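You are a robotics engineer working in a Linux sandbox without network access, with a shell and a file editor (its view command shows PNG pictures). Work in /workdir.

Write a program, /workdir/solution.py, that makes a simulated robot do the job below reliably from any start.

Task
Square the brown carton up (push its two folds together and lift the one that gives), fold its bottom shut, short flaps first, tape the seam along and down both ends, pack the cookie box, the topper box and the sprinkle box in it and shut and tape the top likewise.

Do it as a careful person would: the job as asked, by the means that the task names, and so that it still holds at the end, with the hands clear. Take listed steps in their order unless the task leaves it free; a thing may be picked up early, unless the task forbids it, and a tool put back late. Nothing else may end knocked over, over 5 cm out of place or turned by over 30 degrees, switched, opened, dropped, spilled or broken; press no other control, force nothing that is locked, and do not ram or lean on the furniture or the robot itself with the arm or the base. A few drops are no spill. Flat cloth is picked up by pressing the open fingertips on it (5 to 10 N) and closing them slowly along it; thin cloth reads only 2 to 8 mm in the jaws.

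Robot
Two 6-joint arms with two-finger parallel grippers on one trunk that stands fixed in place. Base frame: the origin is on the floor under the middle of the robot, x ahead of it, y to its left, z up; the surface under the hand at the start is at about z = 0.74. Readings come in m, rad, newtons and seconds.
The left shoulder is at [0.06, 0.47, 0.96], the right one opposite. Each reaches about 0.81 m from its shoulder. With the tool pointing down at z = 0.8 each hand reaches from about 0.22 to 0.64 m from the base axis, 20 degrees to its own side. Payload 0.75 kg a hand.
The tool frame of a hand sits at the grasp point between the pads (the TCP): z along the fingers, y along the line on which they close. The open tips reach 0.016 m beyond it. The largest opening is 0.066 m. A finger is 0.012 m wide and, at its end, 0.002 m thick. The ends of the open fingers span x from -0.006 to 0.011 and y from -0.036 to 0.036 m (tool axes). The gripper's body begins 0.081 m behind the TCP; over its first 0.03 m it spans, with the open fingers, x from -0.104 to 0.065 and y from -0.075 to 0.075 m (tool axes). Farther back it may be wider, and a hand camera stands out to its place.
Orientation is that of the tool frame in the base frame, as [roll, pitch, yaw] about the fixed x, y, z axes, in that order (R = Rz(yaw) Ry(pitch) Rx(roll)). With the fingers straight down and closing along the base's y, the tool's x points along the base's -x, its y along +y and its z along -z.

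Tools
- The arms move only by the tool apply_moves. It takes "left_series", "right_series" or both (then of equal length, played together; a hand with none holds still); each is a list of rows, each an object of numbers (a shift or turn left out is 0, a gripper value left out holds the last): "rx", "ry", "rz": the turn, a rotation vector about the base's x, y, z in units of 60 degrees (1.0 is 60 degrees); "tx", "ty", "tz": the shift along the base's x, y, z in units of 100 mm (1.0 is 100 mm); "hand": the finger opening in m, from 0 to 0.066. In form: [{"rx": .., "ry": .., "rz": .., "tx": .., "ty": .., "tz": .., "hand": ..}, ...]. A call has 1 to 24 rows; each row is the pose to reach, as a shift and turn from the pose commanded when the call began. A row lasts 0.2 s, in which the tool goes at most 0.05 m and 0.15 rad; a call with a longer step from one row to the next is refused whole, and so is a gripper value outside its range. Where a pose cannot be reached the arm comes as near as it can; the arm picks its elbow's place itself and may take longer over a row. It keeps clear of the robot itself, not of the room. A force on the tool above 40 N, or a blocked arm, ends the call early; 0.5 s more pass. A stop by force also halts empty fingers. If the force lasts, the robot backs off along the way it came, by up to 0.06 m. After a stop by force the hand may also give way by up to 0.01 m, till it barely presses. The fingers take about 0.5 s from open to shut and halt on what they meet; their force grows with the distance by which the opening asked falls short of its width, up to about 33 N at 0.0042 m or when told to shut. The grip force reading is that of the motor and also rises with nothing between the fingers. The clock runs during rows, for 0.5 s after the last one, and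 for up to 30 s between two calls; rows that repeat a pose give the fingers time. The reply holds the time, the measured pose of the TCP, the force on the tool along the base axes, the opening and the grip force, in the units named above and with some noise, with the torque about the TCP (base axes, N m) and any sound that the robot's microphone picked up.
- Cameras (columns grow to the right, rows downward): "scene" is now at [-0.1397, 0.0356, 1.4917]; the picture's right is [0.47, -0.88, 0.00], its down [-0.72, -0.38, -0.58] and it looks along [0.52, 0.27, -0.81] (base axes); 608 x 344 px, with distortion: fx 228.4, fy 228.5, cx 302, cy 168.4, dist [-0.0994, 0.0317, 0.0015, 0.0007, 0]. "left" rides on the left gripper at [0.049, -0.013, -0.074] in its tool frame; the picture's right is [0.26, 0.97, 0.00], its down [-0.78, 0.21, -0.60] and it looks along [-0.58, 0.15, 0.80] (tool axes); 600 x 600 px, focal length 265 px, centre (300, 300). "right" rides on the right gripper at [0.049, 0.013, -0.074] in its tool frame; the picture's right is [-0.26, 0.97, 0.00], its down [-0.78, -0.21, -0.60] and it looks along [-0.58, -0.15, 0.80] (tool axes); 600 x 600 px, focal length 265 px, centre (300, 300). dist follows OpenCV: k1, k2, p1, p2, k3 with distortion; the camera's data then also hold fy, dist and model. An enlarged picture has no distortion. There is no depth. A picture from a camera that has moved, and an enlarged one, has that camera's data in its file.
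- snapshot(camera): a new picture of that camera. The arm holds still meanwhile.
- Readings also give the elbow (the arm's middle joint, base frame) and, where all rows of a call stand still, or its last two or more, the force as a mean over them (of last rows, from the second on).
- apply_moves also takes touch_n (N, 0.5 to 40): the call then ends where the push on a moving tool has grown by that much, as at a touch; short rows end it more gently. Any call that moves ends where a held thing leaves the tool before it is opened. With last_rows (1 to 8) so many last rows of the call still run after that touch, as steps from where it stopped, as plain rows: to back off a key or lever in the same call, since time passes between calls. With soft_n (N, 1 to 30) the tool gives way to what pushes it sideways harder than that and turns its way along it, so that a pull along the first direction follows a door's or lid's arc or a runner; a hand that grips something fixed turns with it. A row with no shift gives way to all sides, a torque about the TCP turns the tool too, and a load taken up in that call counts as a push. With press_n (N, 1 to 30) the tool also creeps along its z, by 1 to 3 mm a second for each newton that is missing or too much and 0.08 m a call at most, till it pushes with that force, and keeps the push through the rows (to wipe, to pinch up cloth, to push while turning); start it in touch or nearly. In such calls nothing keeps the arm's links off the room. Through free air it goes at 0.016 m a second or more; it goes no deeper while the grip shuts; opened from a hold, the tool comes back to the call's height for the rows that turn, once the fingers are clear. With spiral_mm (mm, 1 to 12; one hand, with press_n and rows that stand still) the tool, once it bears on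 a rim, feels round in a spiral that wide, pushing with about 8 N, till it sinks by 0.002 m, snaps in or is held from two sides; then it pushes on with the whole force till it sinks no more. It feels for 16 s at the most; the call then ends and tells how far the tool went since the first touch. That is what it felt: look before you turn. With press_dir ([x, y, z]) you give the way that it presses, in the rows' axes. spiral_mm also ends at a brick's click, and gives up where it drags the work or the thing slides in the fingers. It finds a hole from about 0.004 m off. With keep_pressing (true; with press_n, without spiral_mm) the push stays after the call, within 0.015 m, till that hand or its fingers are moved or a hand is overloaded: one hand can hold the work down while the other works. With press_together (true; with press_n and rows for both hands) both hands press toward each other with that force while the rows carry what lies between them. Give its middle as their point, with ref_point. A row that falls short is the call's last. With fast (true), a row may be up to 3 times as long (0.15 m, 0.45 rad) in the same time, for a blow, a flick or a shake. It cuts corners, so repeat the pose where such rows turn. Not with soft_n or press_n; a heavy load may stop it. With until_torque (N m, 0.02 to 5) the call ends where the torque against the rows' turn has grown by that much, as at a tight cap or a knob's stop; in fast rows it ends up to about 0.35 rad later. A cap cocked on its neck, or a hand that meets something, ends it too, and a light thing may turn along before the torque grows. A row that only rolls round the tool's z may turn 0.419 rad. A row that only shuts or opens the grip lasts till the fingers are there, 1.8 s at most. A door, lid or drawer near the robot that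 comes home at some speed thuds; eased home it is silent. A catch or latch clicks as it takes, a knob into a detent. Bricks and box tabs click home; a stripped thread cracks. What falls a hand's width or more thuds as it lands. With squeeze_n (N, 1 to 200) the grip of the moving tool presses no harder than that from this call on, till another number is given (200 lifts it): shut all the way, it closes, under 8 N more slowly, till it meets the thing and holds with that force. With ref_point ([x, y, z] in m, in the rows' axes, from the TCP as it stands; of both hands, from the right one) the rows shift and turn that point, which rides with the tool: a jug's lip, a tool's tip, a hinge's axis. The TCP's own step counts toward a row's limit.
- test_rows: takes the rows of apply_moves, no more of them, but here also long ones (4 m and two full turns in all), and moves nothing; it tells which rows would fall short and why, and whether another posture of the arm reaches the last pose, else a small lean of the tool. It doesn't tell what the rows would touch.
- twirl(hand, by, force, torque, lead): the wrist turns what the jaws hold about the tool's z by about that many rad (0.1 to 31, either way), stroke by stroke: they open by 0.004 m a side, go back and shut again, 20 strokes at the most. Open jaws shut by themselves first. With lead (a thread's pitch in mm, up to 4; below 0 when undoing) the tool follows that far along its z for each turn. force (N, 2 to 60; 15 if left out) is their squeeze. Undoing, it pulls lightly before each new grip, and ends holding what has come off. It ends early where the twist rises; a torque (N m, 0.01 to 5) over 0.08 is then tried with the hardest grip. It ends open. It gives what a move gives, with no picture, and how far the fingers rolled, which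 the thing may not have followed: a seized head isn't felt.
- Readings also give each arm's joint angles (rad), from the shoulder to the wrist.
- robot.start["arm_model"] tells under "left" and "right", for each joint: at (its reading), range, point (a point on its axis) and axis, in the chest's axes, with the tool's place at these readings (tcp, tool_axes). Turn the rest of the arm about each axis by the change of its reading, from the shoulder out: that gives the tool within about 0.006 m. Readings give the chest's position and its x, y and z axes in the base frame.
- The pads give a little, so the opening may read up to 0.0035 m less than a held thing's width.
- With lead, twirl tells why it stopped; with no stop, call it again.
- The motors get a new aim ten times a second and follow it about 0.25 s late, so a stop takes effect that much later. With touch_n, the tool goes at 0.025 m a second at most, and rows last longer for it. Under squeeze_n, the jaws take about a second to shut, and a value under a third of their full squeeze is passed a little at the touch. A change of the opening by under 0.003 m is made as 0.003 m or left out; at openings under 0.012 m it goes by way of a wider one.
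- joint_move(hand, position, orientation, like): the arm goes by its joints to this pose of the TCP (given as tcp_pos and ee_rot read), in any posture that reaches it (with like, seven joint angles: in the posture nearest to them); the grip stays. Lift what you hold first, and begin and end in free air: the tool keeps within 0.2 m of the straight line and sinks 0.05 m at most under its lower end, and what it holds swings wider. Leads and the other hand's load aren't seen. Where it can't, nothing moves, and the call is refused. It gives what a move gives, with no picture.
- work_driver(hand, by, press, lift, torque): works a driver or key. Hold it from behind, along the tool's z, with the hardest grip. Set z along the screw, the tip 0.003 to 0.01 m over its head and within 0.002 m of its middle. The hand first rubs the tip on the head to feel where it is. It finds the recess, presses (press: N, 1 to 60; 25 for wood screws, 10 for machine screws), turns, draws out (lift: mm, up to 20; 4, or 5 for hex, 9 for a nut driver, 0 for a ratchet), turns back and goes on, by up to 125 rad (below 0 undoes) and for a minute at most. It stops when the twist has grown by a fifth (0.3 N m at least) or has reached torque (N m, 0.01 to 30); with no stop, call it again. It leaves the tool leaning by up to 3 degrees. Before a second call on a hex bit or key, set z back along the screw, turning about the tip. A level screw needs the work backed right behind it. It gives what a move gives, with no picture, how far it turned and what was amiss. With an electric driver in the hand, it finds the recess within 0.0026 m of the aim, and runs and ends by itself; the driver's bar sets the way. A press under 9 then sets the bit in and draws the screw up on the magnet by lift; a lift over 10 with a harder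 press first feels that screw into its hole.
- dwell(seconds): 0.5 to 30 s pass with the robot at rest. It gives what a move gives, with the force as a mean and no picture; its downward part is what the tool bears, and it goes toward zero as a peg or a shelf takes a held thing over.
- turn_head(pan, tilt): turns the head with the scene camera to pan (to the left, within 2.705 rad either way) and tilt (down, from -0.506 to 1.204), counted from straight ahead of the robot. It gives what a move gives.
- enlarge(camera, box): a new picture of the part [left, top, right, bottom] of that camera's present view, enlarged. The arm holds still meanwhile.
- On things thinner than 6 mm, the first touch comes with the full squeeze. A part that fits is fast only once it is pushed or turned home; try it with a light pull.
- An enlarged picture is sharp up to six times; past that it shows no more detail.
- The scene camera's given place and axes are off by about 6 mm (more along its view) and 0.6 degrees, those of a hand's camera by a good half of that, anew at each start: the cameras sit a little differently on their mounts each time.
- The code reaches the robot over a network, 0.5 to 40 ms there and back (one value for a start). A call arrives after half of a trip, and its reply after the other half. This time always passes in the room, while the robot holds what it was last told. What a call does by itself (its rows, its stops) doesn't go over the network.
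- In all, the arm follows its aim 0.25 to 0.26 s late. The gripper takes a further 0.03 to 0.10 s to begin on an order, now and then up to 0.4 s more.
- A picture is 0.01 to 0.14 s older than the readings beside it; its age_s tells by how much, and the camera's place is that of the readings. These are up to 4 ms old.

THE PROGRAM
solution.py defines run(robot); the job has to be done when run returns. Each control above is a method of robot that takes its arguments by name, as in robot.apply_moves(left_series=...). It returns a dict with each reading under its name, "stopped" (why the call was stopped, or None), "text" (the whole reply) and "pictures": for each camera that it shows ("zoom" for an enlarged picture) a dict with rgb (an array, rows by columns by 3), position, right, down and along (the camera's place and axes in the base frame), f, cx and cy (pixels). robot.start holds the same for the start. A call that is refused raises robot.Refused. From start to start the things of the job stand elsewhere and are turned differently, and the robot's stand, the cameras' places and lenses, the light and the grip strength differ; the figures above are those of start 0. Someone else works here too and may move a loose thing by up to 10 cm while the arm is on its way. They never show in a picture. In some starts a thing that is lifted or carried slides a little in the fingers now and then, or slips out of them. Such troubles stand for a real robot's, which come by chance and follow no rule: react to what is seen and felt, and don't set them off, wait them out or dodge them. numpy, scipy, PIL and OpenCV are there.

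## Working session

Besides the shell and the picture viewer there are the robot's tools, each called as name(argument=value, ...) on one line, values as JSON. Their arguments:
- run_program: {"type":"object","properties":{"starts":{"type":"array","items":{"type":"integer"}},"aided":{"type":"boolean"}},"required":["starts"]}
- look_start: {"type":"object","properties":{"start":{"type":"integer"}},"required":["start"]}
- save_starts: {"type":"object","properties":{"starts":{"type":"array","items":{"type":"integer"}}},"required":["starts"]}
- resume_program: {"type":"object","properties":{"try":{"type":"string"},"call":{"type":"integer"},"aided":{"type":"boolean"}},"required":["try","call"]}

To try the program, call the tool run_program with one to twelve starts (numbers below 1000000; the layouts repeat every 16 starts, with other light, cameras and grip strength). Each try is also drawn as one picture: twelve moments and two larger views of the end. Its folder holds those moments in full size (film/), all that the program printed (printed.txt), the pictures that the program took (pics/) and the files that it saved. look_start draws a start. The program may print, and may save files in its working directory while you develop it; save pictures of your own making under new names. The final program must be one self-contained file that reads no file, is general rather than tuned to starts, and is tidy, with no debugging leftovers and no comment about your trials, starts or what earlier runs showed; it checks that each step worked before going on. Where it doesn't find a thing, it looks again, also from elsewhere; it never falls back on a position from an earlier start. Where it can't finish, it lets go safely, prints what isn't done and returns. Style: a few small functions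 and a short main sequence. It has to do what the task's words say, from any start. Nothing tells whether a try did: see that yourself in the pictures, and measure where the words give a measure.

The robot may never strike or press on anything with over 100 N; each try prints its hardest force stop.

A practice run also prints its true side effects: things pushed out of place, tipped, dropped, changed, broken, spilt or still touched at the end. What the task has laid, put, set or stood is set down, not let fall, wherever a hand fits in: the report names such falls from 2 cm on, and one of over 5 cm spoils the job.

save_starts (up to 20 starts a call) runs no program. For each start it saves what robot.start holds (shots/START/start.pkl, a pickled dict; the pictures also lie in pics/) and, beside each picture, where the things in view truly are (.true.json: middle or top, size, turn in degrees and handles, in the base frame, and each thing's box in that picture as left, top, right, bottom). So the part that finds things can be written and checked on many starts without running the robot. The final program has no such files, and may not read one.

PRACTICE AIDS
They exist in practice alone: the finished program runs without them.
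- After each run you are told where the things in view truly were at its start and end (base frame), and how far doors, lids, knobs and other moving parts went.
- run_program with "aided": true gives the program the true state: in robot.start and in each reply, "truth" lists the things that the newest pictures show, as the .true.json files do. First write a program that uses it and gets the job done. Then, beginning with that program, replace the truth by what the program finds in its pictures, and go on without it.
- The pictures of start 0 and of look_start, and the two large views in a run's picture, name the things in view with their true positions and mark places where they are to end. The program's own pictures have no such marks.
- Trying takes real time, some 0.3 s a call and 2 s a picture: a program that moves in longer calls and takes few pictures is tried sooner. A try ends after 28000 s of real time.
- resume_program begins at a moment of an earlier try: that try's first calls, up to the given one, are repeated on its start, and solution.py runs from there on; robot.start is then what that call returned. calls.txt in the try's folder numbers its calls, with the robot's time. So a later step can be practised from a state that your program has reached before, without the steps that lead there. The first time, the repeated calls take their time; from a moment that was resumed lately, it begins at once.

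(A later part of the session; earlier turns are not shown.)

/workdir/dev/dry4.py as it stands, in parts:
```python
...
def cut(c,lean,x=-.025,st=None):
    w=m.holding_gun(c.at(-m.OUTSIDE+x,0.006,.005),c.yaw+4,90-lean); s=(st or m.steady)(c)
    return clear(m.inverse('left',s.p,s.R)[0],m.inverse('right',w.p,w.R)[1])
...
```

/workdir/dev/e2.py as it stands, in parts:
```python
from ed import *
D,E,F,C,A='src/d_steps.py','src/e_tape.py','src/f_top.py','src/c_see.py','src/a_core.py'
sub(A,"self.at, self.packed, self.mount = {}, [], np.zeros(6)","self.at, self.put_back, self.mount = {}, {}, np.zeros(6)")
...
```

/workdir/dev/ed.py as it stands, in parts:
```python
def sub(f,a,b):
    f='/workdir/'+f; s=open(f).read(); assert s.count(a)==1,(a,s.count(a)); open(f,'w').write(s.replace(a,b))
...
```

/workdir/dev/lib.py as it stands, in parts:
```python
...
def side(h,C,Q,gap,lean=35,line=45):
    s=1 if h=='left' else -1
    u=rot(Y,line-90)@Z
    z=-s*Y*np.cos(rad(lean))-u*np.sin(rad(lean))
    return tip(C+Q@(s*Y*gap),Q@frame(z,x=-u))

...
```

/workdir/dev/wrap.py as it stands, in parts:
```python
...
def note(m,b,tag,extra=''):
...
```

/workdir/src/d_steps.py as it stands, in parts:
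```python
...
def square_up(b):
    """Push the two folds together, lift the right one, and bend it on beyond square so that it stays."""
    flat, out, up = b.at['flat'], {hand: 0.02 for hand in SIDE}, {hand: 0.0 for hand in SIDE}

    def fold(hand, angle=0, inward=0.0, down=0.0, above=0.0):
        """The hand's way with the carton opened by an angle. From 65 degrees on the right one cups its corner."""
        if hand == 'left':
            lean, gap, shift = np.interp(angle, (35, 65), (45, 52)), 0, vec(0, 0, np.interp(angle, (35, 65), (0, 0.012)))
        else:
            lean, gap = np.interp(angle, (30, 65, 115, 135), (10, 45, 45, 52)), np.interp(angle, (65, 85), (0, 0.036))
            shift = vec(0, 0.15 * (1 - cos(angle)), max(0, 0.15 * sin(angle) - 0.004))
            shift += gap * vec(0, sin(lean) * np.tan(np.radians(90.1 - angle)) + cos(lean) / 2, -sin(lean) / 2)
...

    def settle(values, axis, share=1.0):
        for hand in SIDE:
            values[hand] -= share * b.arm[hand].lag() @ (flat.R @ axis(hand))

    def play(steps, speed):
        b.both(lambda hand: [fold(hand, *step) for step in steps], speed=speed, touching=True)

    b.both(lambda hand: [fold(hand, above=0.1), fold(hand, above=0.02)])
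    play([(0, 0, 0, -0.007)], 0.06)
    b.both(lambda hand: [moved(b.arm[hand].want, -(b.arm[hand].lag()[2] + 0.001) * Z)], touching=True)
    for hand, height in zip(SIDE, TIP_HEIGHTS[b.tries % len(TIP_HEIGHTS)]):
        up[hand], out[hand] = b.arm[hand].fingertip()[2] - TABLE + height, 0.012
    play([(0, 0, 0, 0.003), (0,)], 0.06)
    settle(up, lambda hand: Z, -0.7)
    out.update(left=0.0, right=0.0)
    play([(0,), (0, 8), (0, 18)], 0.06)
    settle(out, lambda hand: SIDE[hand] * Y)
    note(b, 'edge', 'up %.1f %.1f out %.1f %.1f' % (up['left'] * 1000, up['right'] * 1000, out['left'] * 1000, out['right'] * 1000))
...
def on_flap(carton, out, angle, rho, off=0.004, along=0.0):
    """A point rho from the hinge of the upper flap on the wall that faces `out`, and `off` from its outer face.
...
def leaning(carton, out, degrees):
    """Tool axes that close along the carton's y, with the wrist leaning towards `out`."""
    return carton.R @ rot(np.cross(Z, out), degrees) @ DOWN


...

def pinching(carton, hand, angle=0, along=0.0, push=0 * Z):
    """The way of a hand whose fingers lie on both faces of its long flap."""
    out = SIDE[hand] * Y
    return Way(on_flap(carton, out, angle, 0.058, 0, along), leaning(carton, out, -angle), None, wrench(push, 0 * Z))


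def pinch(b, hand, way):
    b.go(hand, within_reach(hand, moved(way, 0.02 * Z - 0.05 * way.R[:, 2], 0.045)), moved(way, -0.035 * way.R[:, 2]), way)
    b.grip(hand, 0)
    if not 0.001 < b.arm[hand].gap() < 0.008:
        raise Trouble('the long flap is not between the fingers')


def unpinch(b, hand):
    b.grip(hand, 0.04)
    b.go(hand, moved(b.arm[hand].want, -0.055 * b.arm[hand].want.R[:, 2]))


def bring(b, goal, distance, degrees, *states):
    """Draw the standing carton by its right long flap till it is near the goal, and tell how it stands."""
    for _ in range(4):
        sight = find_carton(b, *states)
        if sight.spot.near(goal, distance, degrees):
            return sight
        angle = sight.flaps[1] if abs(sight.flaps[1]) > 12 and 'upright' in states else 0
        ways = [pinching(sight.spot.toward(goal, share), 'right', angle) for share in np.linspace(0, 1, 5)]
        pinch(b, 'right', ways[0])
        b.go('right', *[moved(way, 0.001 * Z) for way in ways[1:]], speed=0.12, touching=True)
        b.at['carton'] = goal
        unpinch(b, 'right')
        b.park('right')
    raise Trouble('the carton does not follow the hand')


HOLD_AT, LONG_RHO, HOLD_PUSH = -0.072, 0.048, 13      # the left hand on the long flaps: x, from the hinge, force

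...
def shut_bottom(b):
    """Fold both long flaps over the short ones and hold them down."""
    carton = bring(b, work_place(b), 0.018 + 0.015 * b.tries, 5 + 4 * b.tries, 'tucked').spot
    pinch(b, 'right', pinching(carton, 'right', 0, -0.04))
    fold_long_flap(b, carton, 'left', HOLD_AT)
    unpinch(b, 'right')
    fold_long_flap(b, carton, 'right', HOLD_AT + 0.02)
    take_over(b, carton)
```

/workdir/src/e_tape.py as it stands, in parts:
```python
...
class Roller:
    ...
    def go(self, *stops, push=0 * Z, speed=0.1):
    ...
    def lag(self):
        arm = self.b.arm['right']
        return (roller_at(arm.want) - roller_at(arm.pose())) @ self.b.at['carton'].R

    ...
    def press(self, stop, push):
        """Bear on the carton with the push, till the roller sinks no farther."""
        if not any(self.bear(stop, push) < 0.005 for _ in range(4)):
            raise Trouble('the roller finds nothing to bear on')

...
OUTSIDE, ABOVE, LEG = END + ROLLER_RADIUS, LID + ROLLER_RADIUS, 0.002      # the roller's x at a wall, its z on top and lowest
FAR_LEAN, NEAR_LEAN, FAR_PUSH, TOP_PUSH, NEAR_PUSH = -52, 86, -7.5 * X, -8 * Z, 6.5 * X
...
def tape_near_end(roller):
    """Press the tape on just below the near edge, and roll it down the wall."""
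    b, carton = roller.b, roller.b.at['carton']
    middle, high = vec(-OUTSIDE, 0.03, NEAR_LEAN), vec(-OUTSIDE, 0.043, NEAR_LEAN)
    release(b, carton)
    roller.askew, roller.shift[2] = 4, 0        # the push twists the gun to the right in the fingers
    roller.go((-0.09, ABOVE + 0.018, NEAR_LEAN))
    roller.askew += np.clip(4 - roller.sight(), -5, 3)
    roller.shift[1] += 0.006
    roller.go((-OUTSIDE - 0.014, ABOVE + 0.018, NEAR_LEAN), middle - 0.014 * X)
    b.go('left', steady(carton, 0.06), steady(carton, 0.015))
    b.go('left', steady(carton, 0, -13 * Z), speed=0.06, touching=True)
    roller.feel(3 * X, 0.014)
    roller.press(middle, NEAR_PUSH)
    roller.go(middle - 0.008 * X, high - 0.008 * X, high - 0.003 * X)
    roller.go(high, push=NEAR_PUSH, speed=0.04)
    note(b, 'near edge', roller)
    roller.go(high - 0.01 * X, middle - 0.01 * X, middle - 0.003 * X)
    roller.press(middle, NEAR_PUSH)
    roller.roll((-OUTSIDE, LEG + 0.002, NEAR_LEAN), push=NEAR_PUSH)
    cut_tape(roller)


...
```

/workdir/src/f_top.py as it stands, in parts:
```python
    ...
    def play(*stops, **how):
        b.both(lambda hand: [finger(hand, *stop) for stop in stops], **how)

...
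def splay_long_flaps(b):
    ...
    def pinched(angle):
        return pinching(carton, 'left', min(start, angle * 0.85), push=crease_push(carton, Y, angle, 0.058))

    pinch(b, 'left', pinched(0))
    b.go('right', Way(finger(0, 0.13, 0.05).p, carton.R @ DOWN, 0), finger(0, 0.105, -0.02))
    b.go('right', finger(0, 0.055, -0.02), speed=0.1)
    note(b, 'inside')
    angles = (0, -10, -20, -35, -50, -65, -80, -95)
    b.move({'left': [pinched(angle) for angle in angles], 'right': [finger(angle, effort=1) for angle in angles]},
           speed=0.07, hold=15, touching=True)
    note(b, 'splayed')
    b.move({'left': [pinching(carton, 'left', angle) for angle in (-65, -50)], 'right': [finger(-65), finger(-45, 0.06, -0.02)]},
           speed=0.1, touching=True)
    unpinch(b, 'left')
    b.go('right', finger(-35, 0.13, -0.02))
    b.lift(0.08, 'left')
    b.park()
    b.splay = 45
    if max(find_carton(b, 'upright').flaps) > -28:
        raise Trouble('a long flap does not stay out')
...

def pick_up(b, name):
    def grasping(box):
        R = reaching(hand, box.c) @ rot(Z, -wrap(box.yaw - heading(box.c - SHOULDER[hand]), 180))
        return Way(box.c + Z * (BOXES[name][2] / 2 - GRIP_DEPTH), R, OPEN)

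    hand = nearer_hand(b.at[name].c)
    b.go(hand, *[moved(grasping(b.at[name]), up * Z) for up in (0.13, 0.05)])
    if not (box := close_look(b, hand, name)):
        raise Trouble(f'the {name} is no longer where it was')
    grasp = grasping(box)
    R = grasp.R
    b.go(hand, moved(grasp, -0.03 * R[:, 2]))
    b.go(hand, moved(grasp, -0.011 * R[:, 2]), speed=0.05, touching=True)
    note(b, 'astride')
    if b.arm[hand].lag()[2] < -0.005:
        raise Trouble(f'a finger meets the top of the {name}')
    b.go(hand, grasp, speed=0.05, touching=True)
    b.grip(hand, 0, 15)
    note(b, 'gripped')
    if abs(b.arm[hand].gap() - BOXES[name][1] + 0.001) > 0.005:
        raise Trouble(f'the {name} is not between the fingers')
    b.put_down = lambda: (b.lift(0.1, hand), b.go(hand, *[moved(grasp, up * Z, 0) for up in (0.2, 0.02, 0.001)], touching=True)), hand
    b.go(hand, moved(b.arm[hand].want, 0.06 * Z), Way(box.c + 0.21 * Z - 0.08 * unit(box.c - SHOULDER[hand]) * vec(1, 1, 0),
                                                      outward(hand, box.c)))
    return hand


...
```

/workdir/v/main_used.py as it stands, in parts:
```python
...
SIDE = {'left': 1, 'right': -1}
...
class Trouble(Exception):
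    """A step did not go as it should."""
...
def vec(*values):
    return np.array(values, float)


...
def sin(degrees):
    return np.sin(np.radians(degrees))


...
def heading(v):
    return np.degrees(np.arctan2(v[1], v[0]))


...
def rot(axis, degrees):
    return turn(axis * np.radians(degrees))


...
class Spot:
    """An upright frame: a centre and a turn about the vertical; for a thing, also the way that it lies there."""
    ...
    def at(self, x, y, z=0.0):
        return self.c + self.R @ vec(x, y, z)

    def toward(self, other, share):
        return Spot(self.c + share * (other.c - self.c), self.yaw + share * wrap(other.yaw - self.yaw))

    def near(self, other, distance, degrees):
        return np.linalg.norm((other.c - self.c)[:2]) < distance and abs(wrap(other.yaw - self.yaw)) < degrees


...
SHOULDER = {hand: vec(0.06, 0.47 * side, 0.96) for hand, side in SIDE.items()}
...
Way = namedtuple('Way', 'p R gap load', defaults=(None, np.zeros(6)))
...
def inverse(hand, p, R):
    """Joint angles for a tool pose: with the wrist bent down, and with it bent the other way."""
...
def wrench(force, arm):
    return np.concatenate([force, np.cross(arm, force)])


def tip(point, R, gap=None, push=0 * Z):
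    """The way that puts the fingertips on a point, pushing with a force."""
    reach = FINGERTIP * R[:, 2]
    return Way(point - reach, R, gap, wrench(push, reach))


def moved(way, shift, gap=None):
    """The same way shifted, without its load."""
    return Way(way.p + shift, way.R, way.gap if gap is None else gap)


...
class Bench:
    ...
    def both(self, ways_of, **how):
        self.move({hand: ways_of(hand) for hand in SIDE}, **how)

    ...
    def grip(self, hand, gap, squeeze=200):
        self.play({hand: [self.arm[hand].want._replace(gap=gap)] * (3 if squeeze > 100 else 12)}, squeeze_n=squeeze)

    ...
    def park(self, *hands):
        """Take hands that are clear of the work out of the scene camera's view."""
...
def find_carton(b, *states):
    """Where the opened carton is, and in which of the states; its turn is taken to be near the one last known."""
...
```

View /workdir/v/a.png

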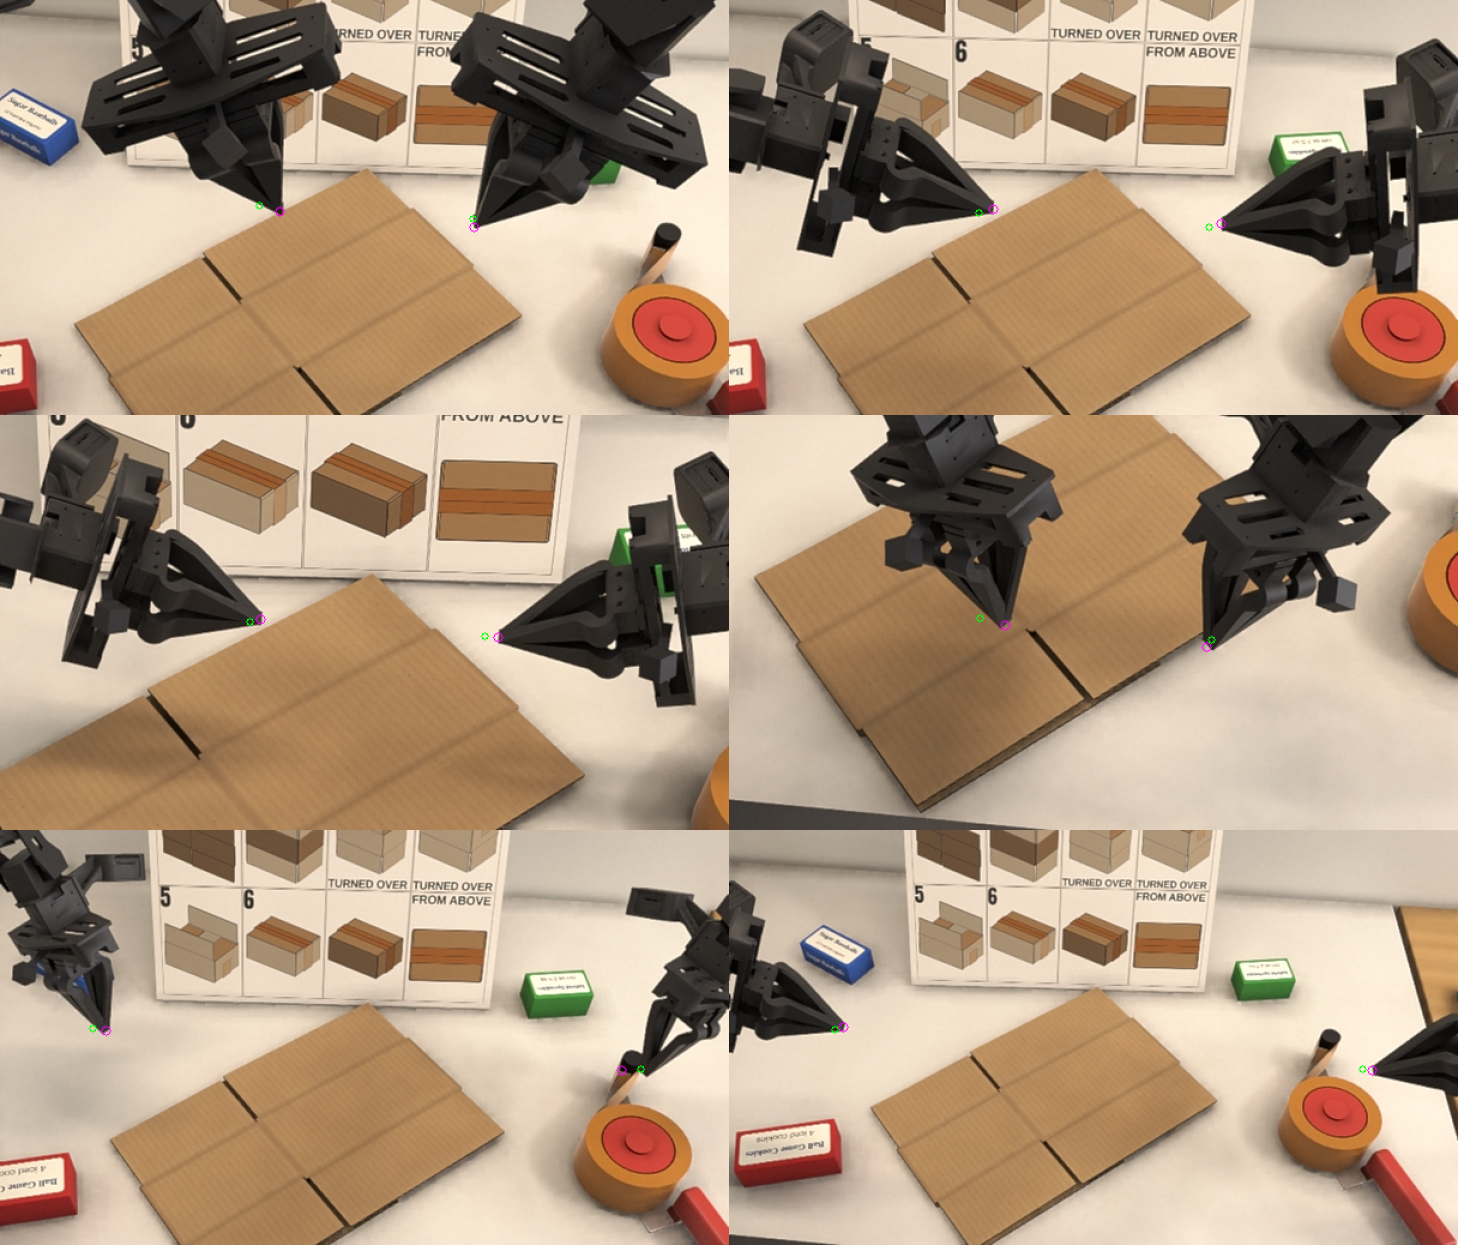

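```bash
cd /workdir; sed -n 50,58p runs/069_start46/calls.txt | cut -c1-300; for r in runs/06[4-9]_* runs/071_*; do echo -n "${r:5} "; grep -h " edge:" $r/log.txt | head -1 | sed 's/.* up /up /' | tr '\n' ' '; grep -h "flat \[" $r/log.txt | tail -1 | sed 's/.*err/err/' | tr '\n' ' ';  grep -h "astride" $r/log.txt | sed 's/.* \([ctsr][a-z][a-z]\[[^]]*\]\) *$/\1/' | head -3| tr '\n' ' '; echo; done | grep up | cut -c1-170
```

```text
50 75.2 s apply_moves
51 77.5 s apply_moves
52 77.5 s enlarge
53 80.7 s apply_moves
54 82.0 s apply_moves
55 82.8 s apply_moves
56 83.9 s apply_moves
57 85.8 s apply_moves
58 88.9 s apply_moves
066_start22 up 7.3 10.5 out 0.4 -3.8 err[5 0]2.4 coo[4.9 1.7 24.4] top[4.1 3.4 25.7] spr[3.3 -7. 27.7] 
066_start24 up 6.2 8.2 out -2.6 -3.9 err[-2 -1]0.2 coo[-4.6 2. 26.5] top[-4.6 0.5 26.4] spr[7.2 -1. 28.5] 
066_start29 up 2.5 4.4 out 0.6 -1.5 err[-3 -2]-0.7 coo[-0.6 1.4 27.4] coo[-2.4 6.5 25.9] top[4.5 6.4 27.7] 
066_start32 up 5.9 8.6 out -2.6 -5.0 err[1 0]0.0 coo[-5.7 5.4 26.5] top[-4.6 5.9 25.4] spr[-5.3 -3.2 25.3] 
066_start39 up 4.0 11.1 out -4.0 -4.5 err[-3 4]-0.1 coo[-0.4 -4.9 26.7] top[-1.7 0.9 25.1] spr[11.1 -1.3 27.1] 
066_start41 up 6.6 9.4 out -1.8 -5.3 err[-2 -2]0.0 coo[1.2 4.9 26.2] top[4.8 6.7 24.3] spr[-4.5 -1.9 26.8] 
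066_start43 up 4.0 7.6 out 1.2 -1.4 err[-4 -2]-0.5 coo[2.6 3.4 27.1] top[4.7 -0.7 25.9] spr[-5.3 1.3 25.7] 
066_start44 up 7.4 8.3 out -2.6 -2.5 err[0 4]1.2 coo[-8.3 6.3 26.4] coo[-10.2 3.7 27.7] top[-6.4 3.7 26.1] 
069_start22 up 8.4 10.2 out -0.1 -3.5 err[6 0]1.4 coo[2.6 0.9 23.5] top[1. 1.4 23.6] spr[4.7 -7. 26.7] 
069_start24 up 5.8 8.1 out -2.4 -3.5 err[-1 -1]0.0 coo[-2.9 1.7 26.6] top[-3.2 0.4 26.7] spr[-4.9 -1.1 26.6] 
069_start29 up 1.1 5.9 out -1.4 -2.7 err[-4 2]-0.8 coo[2.8 6.8 28.3] top[2.9 10. 25.9] spr[-2.9 -5.2 27.5] 
069_start34 up 8.0 7.2 out -2.1 -2.5 err[0 1]0.2 coo[4. 3.6 27.7] top[4.7 4.2 24. ] spr[8. 4.8 27.5] 
069_start39 up 4.9 13.1 out -4.2 -5.8 err[-3 6]-0.1 coo[0.6 -4.8 27.8] top[-0. -1.3 24.7] spr[22. 1.9 38.5] 
069_start42 up 7.0 8.8 out -1.4 -5.4 err[1 2]0.5 coo[0.1 -2.8 26.3] top[2.1 1. 22.6] spr[4.8 -3.8 26.5] 
069_start44 up 7.4 7.0 out -2.8 -1.5 err[0 4]0.7 coo[-7.8 4.7 26.3] top[-8.8 6.7 25.3] spr[7.8 -5.1 27.9] 
069_start46 up 6.4 8.9 out -3.0 -3.5 err[8 1]-0.6 coo[2.1 -8.9 35.5] coo[5.4 -4.4 25.8] top[-1.2 2.4 23.3] 
069_start47 up 7.2 8.0 out -1.6 -3.5 err[2 3]0.6 coo[-3. -2.3 27.2] top[-3.2 -1.8 25.6] spr[9.2 3.4 26.1] 
069_start49 up 6.8 8.5 out -2.8 -4.3 err[4 1]0.9 coo[-4.1 3.8 26.7] top[-1.9 6.5 24.9] spr[4.3 -7.5 27.8] 
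071_start13 up 4.8 10.9 out -1.3 -3.8 err[3 0]0.1 coo[4.1 -4.7 35.5] coo[3.3 -3.9 35.5] coo[4.1 -2.7 35.5] 
071_start24 up 6.4 7.2 out -2.3 -3.4 err[-2 0]-0.1 coo[-5.1 1.9 27.9] top[-3.9 -1.1 27. ] spr[4.7 -2.7 28.3] 
071_start29 up 2.0 3.5 out 1.0 -2.1 err[-3 -3]-0.3 coo[-3.2 7.8 26.9] top[-3.8 11.1 26.9] spr[-0.8 0.2 29.7] 
071_start39 up 5.1 12.8 out -3.9 -6.3 err[-3 5]-0.2 coo[0. -5.9 27.2] top[-4.4 2.6 22.3] spr[14. 0.7 26.6] 
071_start42 up 5.5 8.0 out -1.2 -4.7 err[1 2]0.3 coo[7.3 -3.4 26.9] top[2.7 -1.6 23.8] spr[7. -4.9 27. ] 
071_start44 up 8.2 6.8 out -2.8 -2.6 err[0 4]0.5 coo[-7.7 6.6 27.1] top[-7.3 4.1 27.5] spr[9. -5.5 26.7] 
071_start47 up 7.0 7.5 out -1.4 -3.9 err[1 2]-0.0 coo[-2. -3.4 27.2] top[-4.1 -1.7 25.4] spr[9.1 3. 26.3] 
071_start50 up 10.0 11.5 out -2.3 -4.7 err[2 2]0.9 coo[6.9 0.9 25.9] top[-0.3 0.2 23.9] spr[3. 2.9 25.4] 
071_start51 up 6.3 9.0 out -2.5 -5.6 err[-5 5]0.3 coo[-1.1 8.3 27. ] top[-5.1 -9.7 23.9] spr[-11.7 -8.2 27.8] 
071_start52 up 6.1 7.1 out -2.3 -4.3 err[0 -1]-0.3 coo[-1.3 4.6 28. ] top[-3.5 6. 24.5] spr[-1.7 -4.6 28.1] 
071_start53 up 8.9 9.3 out -2.7 -3.4 err[8 1]0.1 coo[4.3 2.2 26.2] top[6.6 4.2 24.7] spr[11.2 5.3 26.5] 
071_start54 up 8.6 7.9 out 0.2 -4.6 err[5 3]1.1 coo[0.9 -0.3 24.4] top[1.2 -0.2 25.1] [254 434s] astride: Bb90 Bt-45 Bw89 lb91 lt1 lw91 rb90 rw91 c=[389 18 790] y-20 t0 lgrep: runs/064_start43/log.txt: No such file or directory
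grep: runs/064_start43/log.txt: No such file or directory
grep: runs/064_start43/log.txt: No such file or directory
grep: runs/065_start43/log.txt: No such file or directory
grep: runs/065_start43/log.txt: No such file or directory
grep: runs/065_start43/log.txt: No such file or directory
```

```bash
cd /workdir; grep -h -B2 "astride" runs/071_start13/log.txt | cut -c1-200 | sed 's/Bb90.*t0 //' | head -30; echo; grep -h "astride" runs/071_start*/log.txt runs/069*/log.txt | sed 's/.* t[0-9]* //' | awk '{printf "%s | ", $0; if (NR%3==0) print ""}' | cut -c1-200
```

```text
 see[346] cookie@left [528 417]-9 q0.70 err[-4 -3]0.1
 see[346] cookie@left [528 417]-9 q0.70 err[-4 -3]0.1
[348 628s] astride: Bt-45 Bw90 l[0 -2 -9]w66 coo[4.1 -4.7 35.5] 
--
 see[363] cookie@left [528 417]-9 q0.71 err[-3 -3]0.3
 see[363] cookie@left [528 417]-9 q0.71 err[-3 -3]0.3
[365 652s] astride: Bt-45 Bw90 l[-1 -1 -9]w66 coo[3.3 -3.9 35.5] 
--
 see[380] cookie@left [529 417]-9 q0.70 err[-3 -3]0.2
 see[380] cookie@left [529 417]-9 q0.70 err[-3 -3]0.5
[382 676s] astride: Bt-45 Bw90 l[-1 0 -9]w66 coo[4.1 -2.7 35.5] 
--
 see[397] cookie@left [529 417]-9 q0.71 err[-2 -3]0.1
 see[397] cookie@left [529 417]-9 q0.71 err[-2 -3]0.1
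[399 700s] astride: Bt-45 Bw90 l[-2 0 -8]w66 coo[2.9 -2.9 35.3] 
--
 see[414] cookie@left [530 416]-9 q0.67 err[-3 -3]1.0
 see[414] cookie@left [531 416]-9 q0.67 err[-3 -3]1.3
[416 724s] astride: Bt-45 Bw90 l[-3 0 -9]w66 coo[5.1 -3. 35.5] 

[348 628s] astride: Bt-45 Bw90 l[0 -2 -9]w66 coo[4.1 -4.7 35.5]  | [365 652s] astride: Bt-45 Bw90 l[-1 -1 -9]w66 coo[3.3 -3.9 35.5]  | [382 676s] astride: Bt-45 Bw90 l[-1 0 -9]w66 coo[4.1 -2.7 35.5]  
[399 700s] astride: Bt-45 Bw90 l[-2 0 -8]w66 coo[2.9 -2.9 35.3]  | [416 724s] astride: Bt-45 Bw90 l[-3 0 -9]w66 coo[5.1 -3. 35.5]  | l[1 0 -1]w66 coo[-5.1 1.9 27.9]  | 
l[-1 0 -2]w66 top[-3.9 -1.1 27. ]  | r[-1 0 -2]w66 spr[4.7 -2.7 28.3]  | l[0 0 0]w66 coo[-3.2 7.8 26.9]  | 
l[-2 1 -2]w66 top[-3.8 11.1 26.9]  | r[-3 -3 -3]w66 spr[-0.8 0.2 29.7]  | l[0 0 0]w66 coo[0. -5.9 27.2]  | 
l[1 -1 3]w66 top[-4.4 2.6 22.3]  | r[-2 -1 -2]w66 spr[14. 0.7 26.6]  | l[-2 -2 0]w66 coo[7.3 -3.4 26.9]  | 
l[0 0 1]w66 top[2.7 -1.6 23.8]  | r[-1 -1 -1]w66 spr[7. -4.9 27. ]  | l[-1 1 0]w66 coo[-7.7 6.6 27.1]  | 
l[-1 1 -2]w66 top[-7.3 4.1 27.5]  | r[-2 -1 -1]w66 spr[9. -5.5 26.7]  | l[0 -1 0]w66 coo[-2. -3.4 27.2]  | 
l[0 0 0]w66 top[-4.1 -1.7 25.4]  | r[-1 -1 -1]w66 spr[9.1 3. 26.3]  | l[0 0 1]w65 coo[6.9 0.9 25.9]  | 
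l[0 0 1]w66 top[-0.3 0.2 23.9]  | [494 900s] astride: lw91 rt1 r[0 0 0]w65 spr[3. 2.9 25.4]  | l[1 0 0]w66 coo[-1.1 8.3 27. ]  | 
l[1 1 1]w66 top[-5.1 -9.7 23.9]  | r[-2 -2 -3]w66 spr[-11.7 -8.2 27.8]  | l[0 1 -1]w66 coo[-1.3 4.6 28. ]  | 
l[1 1 1]w66 top[-3.5 6. 24.5]  | r[-2 -1 -2]w66 spr[-1.7 -4.6 28.1]  | l[1 0 1]w66 coo[4.3 2.2 26.2]  | 
l[0 0 0]w66 top[6.6 4.2 24.7]  | r[-3 -1 -2]w66 spr[11.2 5.3 26.5]  | l[1 1 3]w66 coo[0.9 -0.3 24.4]  | 
l[1 0 0]w66 top[1.2 -0.2 25.1]  | l[-1 1 -10]w66  | l[0 2 1]w66 top[0.1 0.2 24.2]  | 
r[-3 -2 -3]w66 spr[-1.9 -11.1 27.2]  | l[2 -1 3]w66 coo[2.6 0.9 23.5]  | l[1 1 1]w66 top[1. 1.4 23.6]  | 
r[-3 -1 -2]w66 spr[4.7 -7. 26.7]  | l[1 0 0]w66 coo[-2.9 1.7 26.6]  | l[-1 0 -2]w66 top[-3.2 0.4 26.7]  | 
r[-3 -1 -1]w66 spr[-4.9 -1.1 26.6]  | l[-1 0 -1]w66 coo[2.8 6.8 28.3]  | l[-3 2 -2]w66 top[2.9 10. 25.9]  | 
r[-2 -2 -1]w66 spr[-2.9 -5.2 27.5]  | l[0 0 -1]w66 coo[4. 3.6 27.7]  | l[2 3 1]w66 top[4.7 4.2 24. ]  | 
[262 454s] astride: Bt-45 rt1 r[-3 -1 -2]w66 spr[8. 4.8 27.5]  | l[-1 0 -1]w66 coo[0.6 -4.8 27.8]  | l[-1 1 0]w66 top[-0. -1.3 24.7]  | 
r[0 -12 -13]w66 spr[22. 1.9 38.5]  | l[0 1 1]w66 coo[0.1 -2.8 26.3]  | l[1 1 2]w66 top[2.1 1. 22.6]  | 
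r[1 0 -1]w66 spr[4.8 -3.8 26.5]  | l[-1 1 1]w66 coo[-7.8 4.7 26.3]  | l[2 3 1]w66 top[-8.8 6.7 25.3]  | 
r[-2 -1 -2]w66 spr[7.8 -5.1 27.9]  | l[0 -1 -8]w66 coo[2.1 -8.9 35.5]  | l[-1 0 1]w66 coo[5.4 -4.4 25.8]  | 
l[2 0 2]w66 top[-1.2 2.4 23.3]  | r[-3 -2 -3]w66 spr[13.2 14.2 27.1]  | l[0 0 0]w66 coo[-3. -2.3 27.2]  | 
l[0 0 -1]w66 top[-3.2 -1.8 25.6]  | r[-1 -1 -1]w66 spr[9.2 3.4 26.1]  | l[0 1 0]w66 coo[-4.1 3.8 26.7]  | 
l[1 -1 0]w66 top[-1.9 6.5 24.9]  | r[-3 -3 -2]w66 spr[4.3 -7.5 27.8]  | 
```

```bash
cd /workdir; cp -r src src_071; cat > /tmp/e.py <<'E'
from ed import *
# 1 ladder
sub('src/e_tape.py','''    """Press the tape on just below the near edge, and roll it down the wall."""''','''    """Press the tape on, rung by rung up to the near edge, and roll it down the wall."""''')
sub('src/e_tape.py',"    middle, high = vec(-OUTSIDE, 0.03, NEAR_LEAN), vec(-OUTSIDE, 0.043, NEAR_LEAN)\n","    middle, *rungs = (vec(-OUTSIDE, z, NEAR_LEAN) for z in (0.036, 0.046, 0.056, 0.066))\n")
cut('src/e_tape.py',"    roller.go(middle - 0.008 * X, high - 0.008 * X","    roller.press(middle, NEAR_PUSH)\n    roller.roll",'''    for rung in rungs:
        roller.go(roller.stop - 0.008 * X, rung - 0.008 * X, rung - 0.003 * X)
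        roller.go(rung, push=NEAR_PUSH, speed=0.04)
        note(b, 'near edge', roller)
        if roller.lag()[0] < -0.005:
            break
    roller.go(roller.stop - 0.01 * X, middle - 0.01 * X, middle - 0.003 * X)
''')
# 2 bring
cut('src/d_steps.py','def pinching(','def pinch(b','''def pinching(carton, out, angle=0, along=0.0, push=0 * Z):
    """The way of a hand whose fingers lie on both faces of a flap."""
    R = leaning(carton, out, -angle) @ rot(Z, -90 * out[0])
    return Way(on_flap(carton, out, angle, 0.058, 0, along), R, None, wrench(push, 0 * Z))


''')
sub('src/d_steps.py',"'the long flap is not between","'the flap is not between")
cut('src/d_steps.py','def bring(','HOLD_AT, LONG_RHO','''def bring(b, goal, distance, degrees, *states):
    """Draw the standing carton by an upright flap till it is near the goal, and tell how it stands."""
    hand, out = ('left', -X) if 'upright' in states else ('right', -Y)
    for _ in range(4):
        sight = find_carton(b, *states)
        if sight.spot.near(goal, distance, degrees) or sight.state == 'half shut':
            return sight
        ways = [pinching(sight.spot.toward(goal, share), out) for share in np.linspace(0, 1, 5)]
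        pinch(b, hand, ways[0])
        b.go(hand, *[moved(way, 0.001 * Z) for way in ways[1:]], speed=0.12, touching=True)
        b.at['carton'] = goal
        unpinch(b, hand)
        b.park(hand)
    raise Trouble('the carton does not follow the hand')


''')
sub('src/d_steps.py',"pinching(carton, 'right', 0, -0.04)","pinching(carton, -Y, 0, -0.04)")
sub('src/f_top.py',"pinching(carton, 'left', min(","pinching(carton, Y, min(")
sub('src/f_top.py',"pinching(carton, 'left', angle)","pinching(carton, Y, angle)")
# 4 touch-down
sub('src/d_steps.py',"{hand: 0.0 for hand in SIDE}\n","{hand: 0.012 for hand in SIDE}\n")
sub('src/d_steps.py','''    b.both(lambda hand: [fold(hand, above=0.1), fold(hand, above=0.02)])
    play([(0, 0, 0, -0.007)], 0.06)
''','''    b.both(lambda hand: [fold(hand, above=0.09), fold(hand, above=0.008)])
    while sinking := [hand for hand in SIDE if b.arm[hand].lag()[2] > -0.005 and up[hand] > -0.015]:
        up.update({hand: up[hand] - 0.005 for hand in sinking})
        play([(0,)], 0.06)
''')
# 5 pick
cut('src/f_top.py',"    grasp = grasping(box)\n","    b.grip(hand, 0, 15)",'''    grasp = straddle(b, hand, grasping(box))
''')
sub('src/f_top.py',"def pick_up(b, name):",'''def straddle(b, hand, middle):
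    """Lower the open fingers on both sides of a box; if one meets its top, try again a little to the side."""
    _, across, along = middle.R.T
    for aside in (0, 0.006, -0.006, 0.012, -0.012):
        grasp = moved(middle, aside * across)
        b.go(hand, moved(grasp, -0.03 * along))
        b.go(hand, moved(grasp, -0.011 * along), speed=0.05, touching=True)
        note(b, 'astride')
        if b.arm[hand].lag()[2] > -0.005:
            b.go(hand, grasp, speed=0.05, touching=True)
            return grasp
        b.go(hand, moved(grasp, -0.03 * along), touching=True)
    raise Trouble('a finger meets the top of the box')


def pick_up(b, name):''')
E
cd dev; PYTHONPATH=. python /tmp/e.py; cd ..; python dev/chk.py; cat > dev/dry5.py <<'E'
from dry4 import *
def mk(x,y,tw,ln):
    def st(c):
        p=c.at(x,y,m.LID); return m.tip(p,m.rot(m.Z,m.heading(p-m.SHOULDER['left'])+tw)@m.rot(m.Y,-ln)@m.DOWN,0)
    return st
C=[(.501,-.05,-49),(.507,-.057,-52),(.495,-.057,-52),(.495,-.043,-46),(.501,0,-43),(.508,0,-40),(.501,.025,-43)]
for P in ((.03,.025,-25,55),(.03,.025,-32,55),(.03,.04,-25,55),(.03,.04,-32,55),(.04,.04,-30,55),(.03,.04,-30,50),(.02,.045,-32,55)):
    st=mk(*P); o=[]
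    for c in C:
        c=m.Spot(m.vec(c[0],c[1],.79),c[2]); s=st(c); q=m.inverse('left',s.p,s.R)[0]
        o.append('%d/%d/%d/%.1f'%(min(cut(c,l,x,st)[0] for l,x in((32,-.035),(32,0),(60,-.015)))*1000,1000*np.linalg.norm(s.p-m.WRIST*s.R[:,2]-m.SHOULDER['left']),1000*(.47-.3059*np.sin(q[1]+.1974)*np.sin(q[0])),q[4]))
    c=m.Spot(m.vec(.37,.01,.864),-27); s=st(c)
    print(P,o,'%d'%(cut(c,32,-.035,st)[0]*1000),m.inverse('left',s.p,s.R)[0])
E
cd dev; python dry5.py; grep -n "other arm" ../runs/071_start39/log.txt | cut -c1-300; grep "top shut" ../runs/071_start39/log.txt | cut -c1-200
```

```text
undefined []
unused ['JOINT_RANGE', 'run'] []
1819 lines
(0.03, 0.025, -25, 55) ['58/556/289/0.5', '45/567/285/0.6', '49/559/285/0.5', '70/546/294/0.5', '72/518/315/0.5', '77/522/316/0.5', '67/501/327/0.5'] 134 [ 0.734  0.403  1.79   1.41   0.501 -1.774]
(0.03, 0.025, -32, 55) ['70/569/292/0.7', '55/580/287/0.7', '60/572/287/0.7', '83/559/296/0.7', '84/531/318/0.6', '87/535/319/0.6', '81/514/330/0.6'] 146 [ 0.695  0.44   1.726  1.319  0.635 -1.776]
(0.03, 0.04, -25, 55) ['68/557/294/0.5', '54/568/289/0.6', '58/560/289/0.5', '80/546/298/0.5', '81/518/320/0.5', '87/521/321/0.5', '77/501/331/0.5'] 142 [ 0.707  0.386  1.818  1.429  0.501 -1.798]
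(0.03, 0.04, -32, 55) ['78/570/296/0.7', '64/581/292/0.7', '69/573/292/0.7', '92/559/301/0.7', '93/531/323/0.6', '97/534/324/0.6', '91/514/335/0.6'] 155 [ 0.667  0.423  1.754  1.334  0.635 -1.796]
(0.04, 0.04, -30, 55) ['73/576/292/0.7', '58/587/287/0.7', '63/579/287/0.7', '87/565/297/0.6', '91/537/319/0.6', '100/540/320/0.6', '86/520/331/0.6'] 157 [ 0.675  0.436  1.733  1.336  0.597 -1.764]
(0.03, 0.04, -30, 50) ['73/575/292/0.7', '58/586/286/0.8', '63/578/287/0.7', '87/564/297/0.7', '90/536/319/0.6', '94/539/320/0.6', '86/520/331/0.6'] 149 [ 0.696  0.408  1.72   1.127  0.592 -1.561]
(0.02, 0.045, -32, 55) ['84/560/302/0.7', '70/572/297/0.7', '75/563/297/0.7', '92/549/306/0.7', '91/521/328/0.6', '96/524/329/0.6', '89/505/340/0.6'] 153 [ 0.66   0.394  1.804  1.359  0.635 -1.832]
216:  !! 360 None {'right hand out of reach, approached as far as the arm can': 'row 1 (row 1: the arm would meet the other arm; short by 0.003 m and 0.0 rad)'}
217:  !! 361 None {'right hand out of reach, approached as far as the arm can': 'row 1 (row 1: the arm would meet the other arm; short by 0.016 m and 0.017 rad)'}
220:  !! 362 None {'right hand out of reach, approached as far as the arm can': 'row 1 (row 1: the arm would meet the other arm; short by 0.048 m and 0.052 rad)'}
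 see[292] carton top shut [385 36] -18 skew0 fl-0,0 q0.97 err[-8 8]0.3
[292 542s] top shut: Bb90 Bt90 Bw90 fb90 ft90 lb90 lt91 lw90 rb90 rt90 rw90 c=[394 28 790] y-18 t0 l[-5 -6 -1]w60 
 see[299] carton top shut [504 -46] -48 skew-0 fl-0,0 q0.86 err[-5 6]-0.5
[299 555s] top shut: Bb90 Bt90 Bw90 fb90 ft90 lb90 lt91 lw90 rb90 rt90 rw90 c=[509 -52 790] y-48 t0 l[1 -1 0]w60 
 see[300] carton top shut [503 -46] -49 skew-0 fl-0,-0 q0.86 err[-6 6]-1.0
[300 555s] top shut: Bb90 Bt90 Bw90 fb90 ft90 lb90 lt91 lw90 rb90 rt90 rw90 c=[509 -52 790] y-48 t0 l[1 -1 0]w60 
 see[375] carton top shut [506 -50] -47 skew-0 fl0,-0 q0.86
[375 674s] top shut: ft90 lt91 
 see[412] carton top shut [506 -51] -47 skew0 fl-0,0 q0.86
[412 747s] top shut: ft90 lt91 
```

```bash
cd /workdir; sed -n 205,226p runs/071_start39/log.txt | cut -c1-220; grep -l "other arm" runs/0[67]*/log.txt; grep -h " cut " runs/071_start{24,44,47,51}/log.txt | cut -c1-110 | tail -30; ls runs/071_start39/film
```

```text
[343] near top [-125 62 8] true[-127 -4 45] cant[-1 8] lag[2 6 18] sh[-7 20 19]-2 Tq0.29 w20.5 c[10 -9 0]0 rip g[-31 -19 -1] 
  !! 345 None {'heard': 'snap'}
 see[346] roller err[0 -6] 1 -8 q0.70
[346] sighted [-90 80 86] true[-80 8 77] cant[-2 0] lag[2 -4 -5] sh[-7 20 0]-2 Tq0.40 w19.8 c[6 -9 0]-0 snap g[-20 9 -2] 
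[353] bear [-125 30 86] true[-126 17 24] cant[2 0] lag[0 -2 -3] sh[-24 24 0]+0 Tq0.71 w19.8 c[6 -9 0]-0 g[-20 9 -2] 
[355] near edge [-125 43 86] true[-126 13 30] cant[3 1] lag[0 2 5] sh[-24 24 0]-2 Tq0.61 w19.8 c[6 -9 0]-0 rip g[-21 9 -2] 
  !! 357 None {'the right forearm leant on something, up to 6 N': ''}
[357] bear [-125 30 86] true[-126 11 18] cant[2 1] lag[-1 0 2] sh[-24 24 0]-2 Tq0.82 w19.8 c[6 -10 0]-0 rip g[-20 8 -2] 
  !! 358 None {'the right forearm leant on something, up to 5 N': ''}
[358] bear [-125 4 86] true[-126 13 3] cant[0 0] lag[-1 -5 -10] sh[-23 24 0]+0 Tq0.47 w20.0 c[6 -10 0]-0 rip g[-20 7 -2] 
  !! 359 None {'the right forearm leant on something, up to 9 N': '', 'heard': 'snap, rip'}
  !! 360 None {'right hand out of reach, approached as far as the arm can': 'row 1 (row 1: the arm would meet the other arm; short by 0.003 m and 0.0 rad)'}
  !! 361 None {'right hand out of reach, approached as far as the arm can': 'row 1 (row 1: the arm would meet the other arm; short by 0.016 m and 0.017 rad)'}
Trouble: a hand does not reach its place
[361 648s] trouble: Bb90 Bt90 Bw90 fb90 ft90 lb90 lt91 lw90 rt90 rw90 c=[511 -54 790] y-48 t0 l[1 2 -6]w0 r[0 0 0]w20 
  !! 362 None {'right hand out of reach, approached as far as the arm can': 'row 1 (row 1: the arm would meet the other arm; short by 0.048 m and 0.052 rad)'}
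Trouble: a hand does not reach its place
[362 648s] trouble: Bb90 Bt90 Bw90 fb90 ft90 lb90 lt91 lw90 rt90 rw90 c=[511 -54 790] y-48 t0 l[1 2 -6]w0 r[0 0 0]w20 
  !! 363 None {'heard': 'snap'}
 see[375] carton top shut [506 -50] -47 skew-0 fl0,-0 q0.86
[375 674s] top shut: ft90 lt91 
 see[376] gun [544 -262]24 q0.94 err[1 10]-0.5
runs/066_start22/log.txt
runs/066_start24/log.txt
runs/066_start39/log.txt
runs/069_start29/log.txt
runs/071_start39/log.txt
[158] cut [-137 10 32] true[-131 -1 -8] cant[1 3] lag[-14 1 5] sh[-4 6 0]+3 Tq0.24 w23.0 c[7 -1 0]-0 g[-40 -6 
[159] cut [-131 10 32] true[-131 2 -7] cant[2 2] lag[-9 1 4] sh[-4 6 0]+3 Tq0.30 w23.0 c[7 -1 0]-0 g[-40 -6 -4
[160] cut [-125 10 32] true[-130 0 -6] cant[2 2] lag[-5 2 2] sh[-4 6 0]+3 Tq0.35 w23.0 c[7 -1 0]-0 g[-40 -6 -3
[161] cut [-119 10 32] true[-129 1 -5] cant[3 2] lag[0 2 2] sh[-4 6 0]+3 Tq0.47 w23.0 c[7 -1 0]-0 g[-40 -5 -4]
[162] cut [-113 10 32] true[-129 1 -5] cant[4 2] lag[6 2 1] sh[-4 6 0]+3 Tq0.48 w23.0 c[7 -1 0]-0 g[-41 -6 -5]
[163] cut [-107 10 32] true[-128 0 -5] cant[4 2] lag[11 2 0] sh[-4 6 0]+3 Tq0.54 w23.0 c[7 -1 0]-0 g[-40 -6 -4
[164] cut [-101 10 32] true[-127 0 -4] cant[4 2] lag[13 1 -2] sh[-4 6 0]+3 Tq0.57 w23.3 c[7 -1 0]-0 g[-40 -7 -
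[204] cut [-137 10 32] true[-129 -6 0] cant[-1 1] lag[-12 2 6] sh[1 -7 0]+2 Tq0.30 w22.4 c[6 -1 0]-0 snap g[-4
[396] cut [-137 10 32] true[-151 -14 -7] cant[1 0] lag[5 4 4] sh[-5 -15 0]+1 Tq0.53 w23.0 c[4 -3 0]-0 g[-42 -7
[397] cut [-131 10 32] true[-152 -12 -6] cant[2 0] lag[10 4 3] sh[-5 -15 0]+1 Tq0.53 w23.1 c[4 -3 0]-0 g[-42 -
[398] cut [-125 10 32] true[-152 -12 -5] cant[2 0] lag[15 4 2] sh[-5 -15 0]+1 Tq0.54 w23.3 c[4 -3 0]-0 g[-42 -
[438] cut [-137 10 32] true[-141 -15 3] cant[1 3] lag[-1 2 2] sh[1 -6 0]-3 Tq0.44 w22.8 c[4 -3 0]0 g[-49 -7 -2
[439] cut [-131 10 32] true[-140 -15 3] cant[2 2] lag[4 3 2] sh[1 -6 0]-3 Tq0.43 w22.8 c[4 -3 0]0 g[-49 -7 -3]
[440] cut [-125 10 32] true[-139 -16 3] cant[3 2] lag[9 4 2] sh[1 -6 0]-3 Tq0.50 w22.8 c[4 -3 0]0 g[-50 -7 -3]
[441] cut [-119 10 32] true[-139 -17 4] cant[3 2] lag[15 4 1] sh[1 -6 0]-3 Tq0.54 w23.0 c[4 -3 0]0 g[-49 -6 -3
[154] cut [-137 10 32] true[-129 3 1] cant[1 4] lag[-11 3 8] sh[-2 10 0]+0 Tq0.44 w22.0 c[6 -11 0]1 snap g[-47
[345] cut [-137 10 32] true[-139 -10 4] cant[5 3] lag[0 1 5] sh[-7 3 0]-6 Tq0.45 w22.0 c[0 -8 0]-1 g[-46 -11 -
[346] cut [-131 10 32] true[-139 -10 3] cant[6 2] lag[5 2 5] sh[-7 3 0]-6 Tq0.53 w22.0 c[0 -8 0]-1 g[-47 -11 -
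[347] cut [-125 10 32] true[-139 -10 3] cant[7 2] lag[11 4 4] sh[-7 3 0]-6 Tq0.59 w22.0 c[0 -8 0]-1 g[-46 -10 
[348] cut [-119 10 32] true[-138 -9 3] cant[8 2] lag[17 5 4] sh[-7 3 0]-6 Tq0.65 w22.0 c[0 -8 0]-1 g[-46 -10 -
[154] cut [-137 10 32] true[-129 3 2] cant[2 3] lag[-10 2 6] sh[1 3 0]+3 Tq0.33 w22.1 c[5 -7 0]0 snap g[-49 -6
[353] cut [-137 10 32] true[-144 -12 3] cant[3 1] lag[4 3 3] sh[-2 -10 0]-3 Tq0.45 w22.1 c[1 -7 0]-0 g[-48 -7 
[354] cut [-131 10 32] true[-144 -11 3] cant[3 0] lag[9 3 3] sh[-2 -10 0]-3 Tq0.50 w22.1 c[1 -7 0]-0 g[-47 -7 
[355] cut [-125 10 32] true[-143 -14 3] cant[4 1] lag[15 4 3] sh[-2 -10 0]-3 Tq0.62 w22.1 c[1 -7 0]-0 g[-47 -7
[166] cut [-137 10 32] true[-130 1 -5] cant[1 4] lag[-10 3 7] sh[-5 4 0]+3 Tq0.51 w21.8 c[11 -9 0]0 snap g[-37
[359] cut [-137 10 32] true[-148 -9 -8] cant[3 2] lag[6 9 9] sh[-11 0 0]-4 Tq0.57 w21.8 c[7 -9 0]-0 g[-37 -8 -
[360] cut [-131 10 32] true[-148 -10 -8] cant[3 2] lag[12 10 9] sh[-11 0 0]-4 Tq0.58 w21.8 c[7 -9 0]-0 g[-37 -
00_0s.png
01_32s.png
02_56s.png
03_94s.png
04_134s.png
05_170s.png
06_238s.png
07_295s.png
08_420s.png
09_592s.png
10_658s.png
11_754s.png
```

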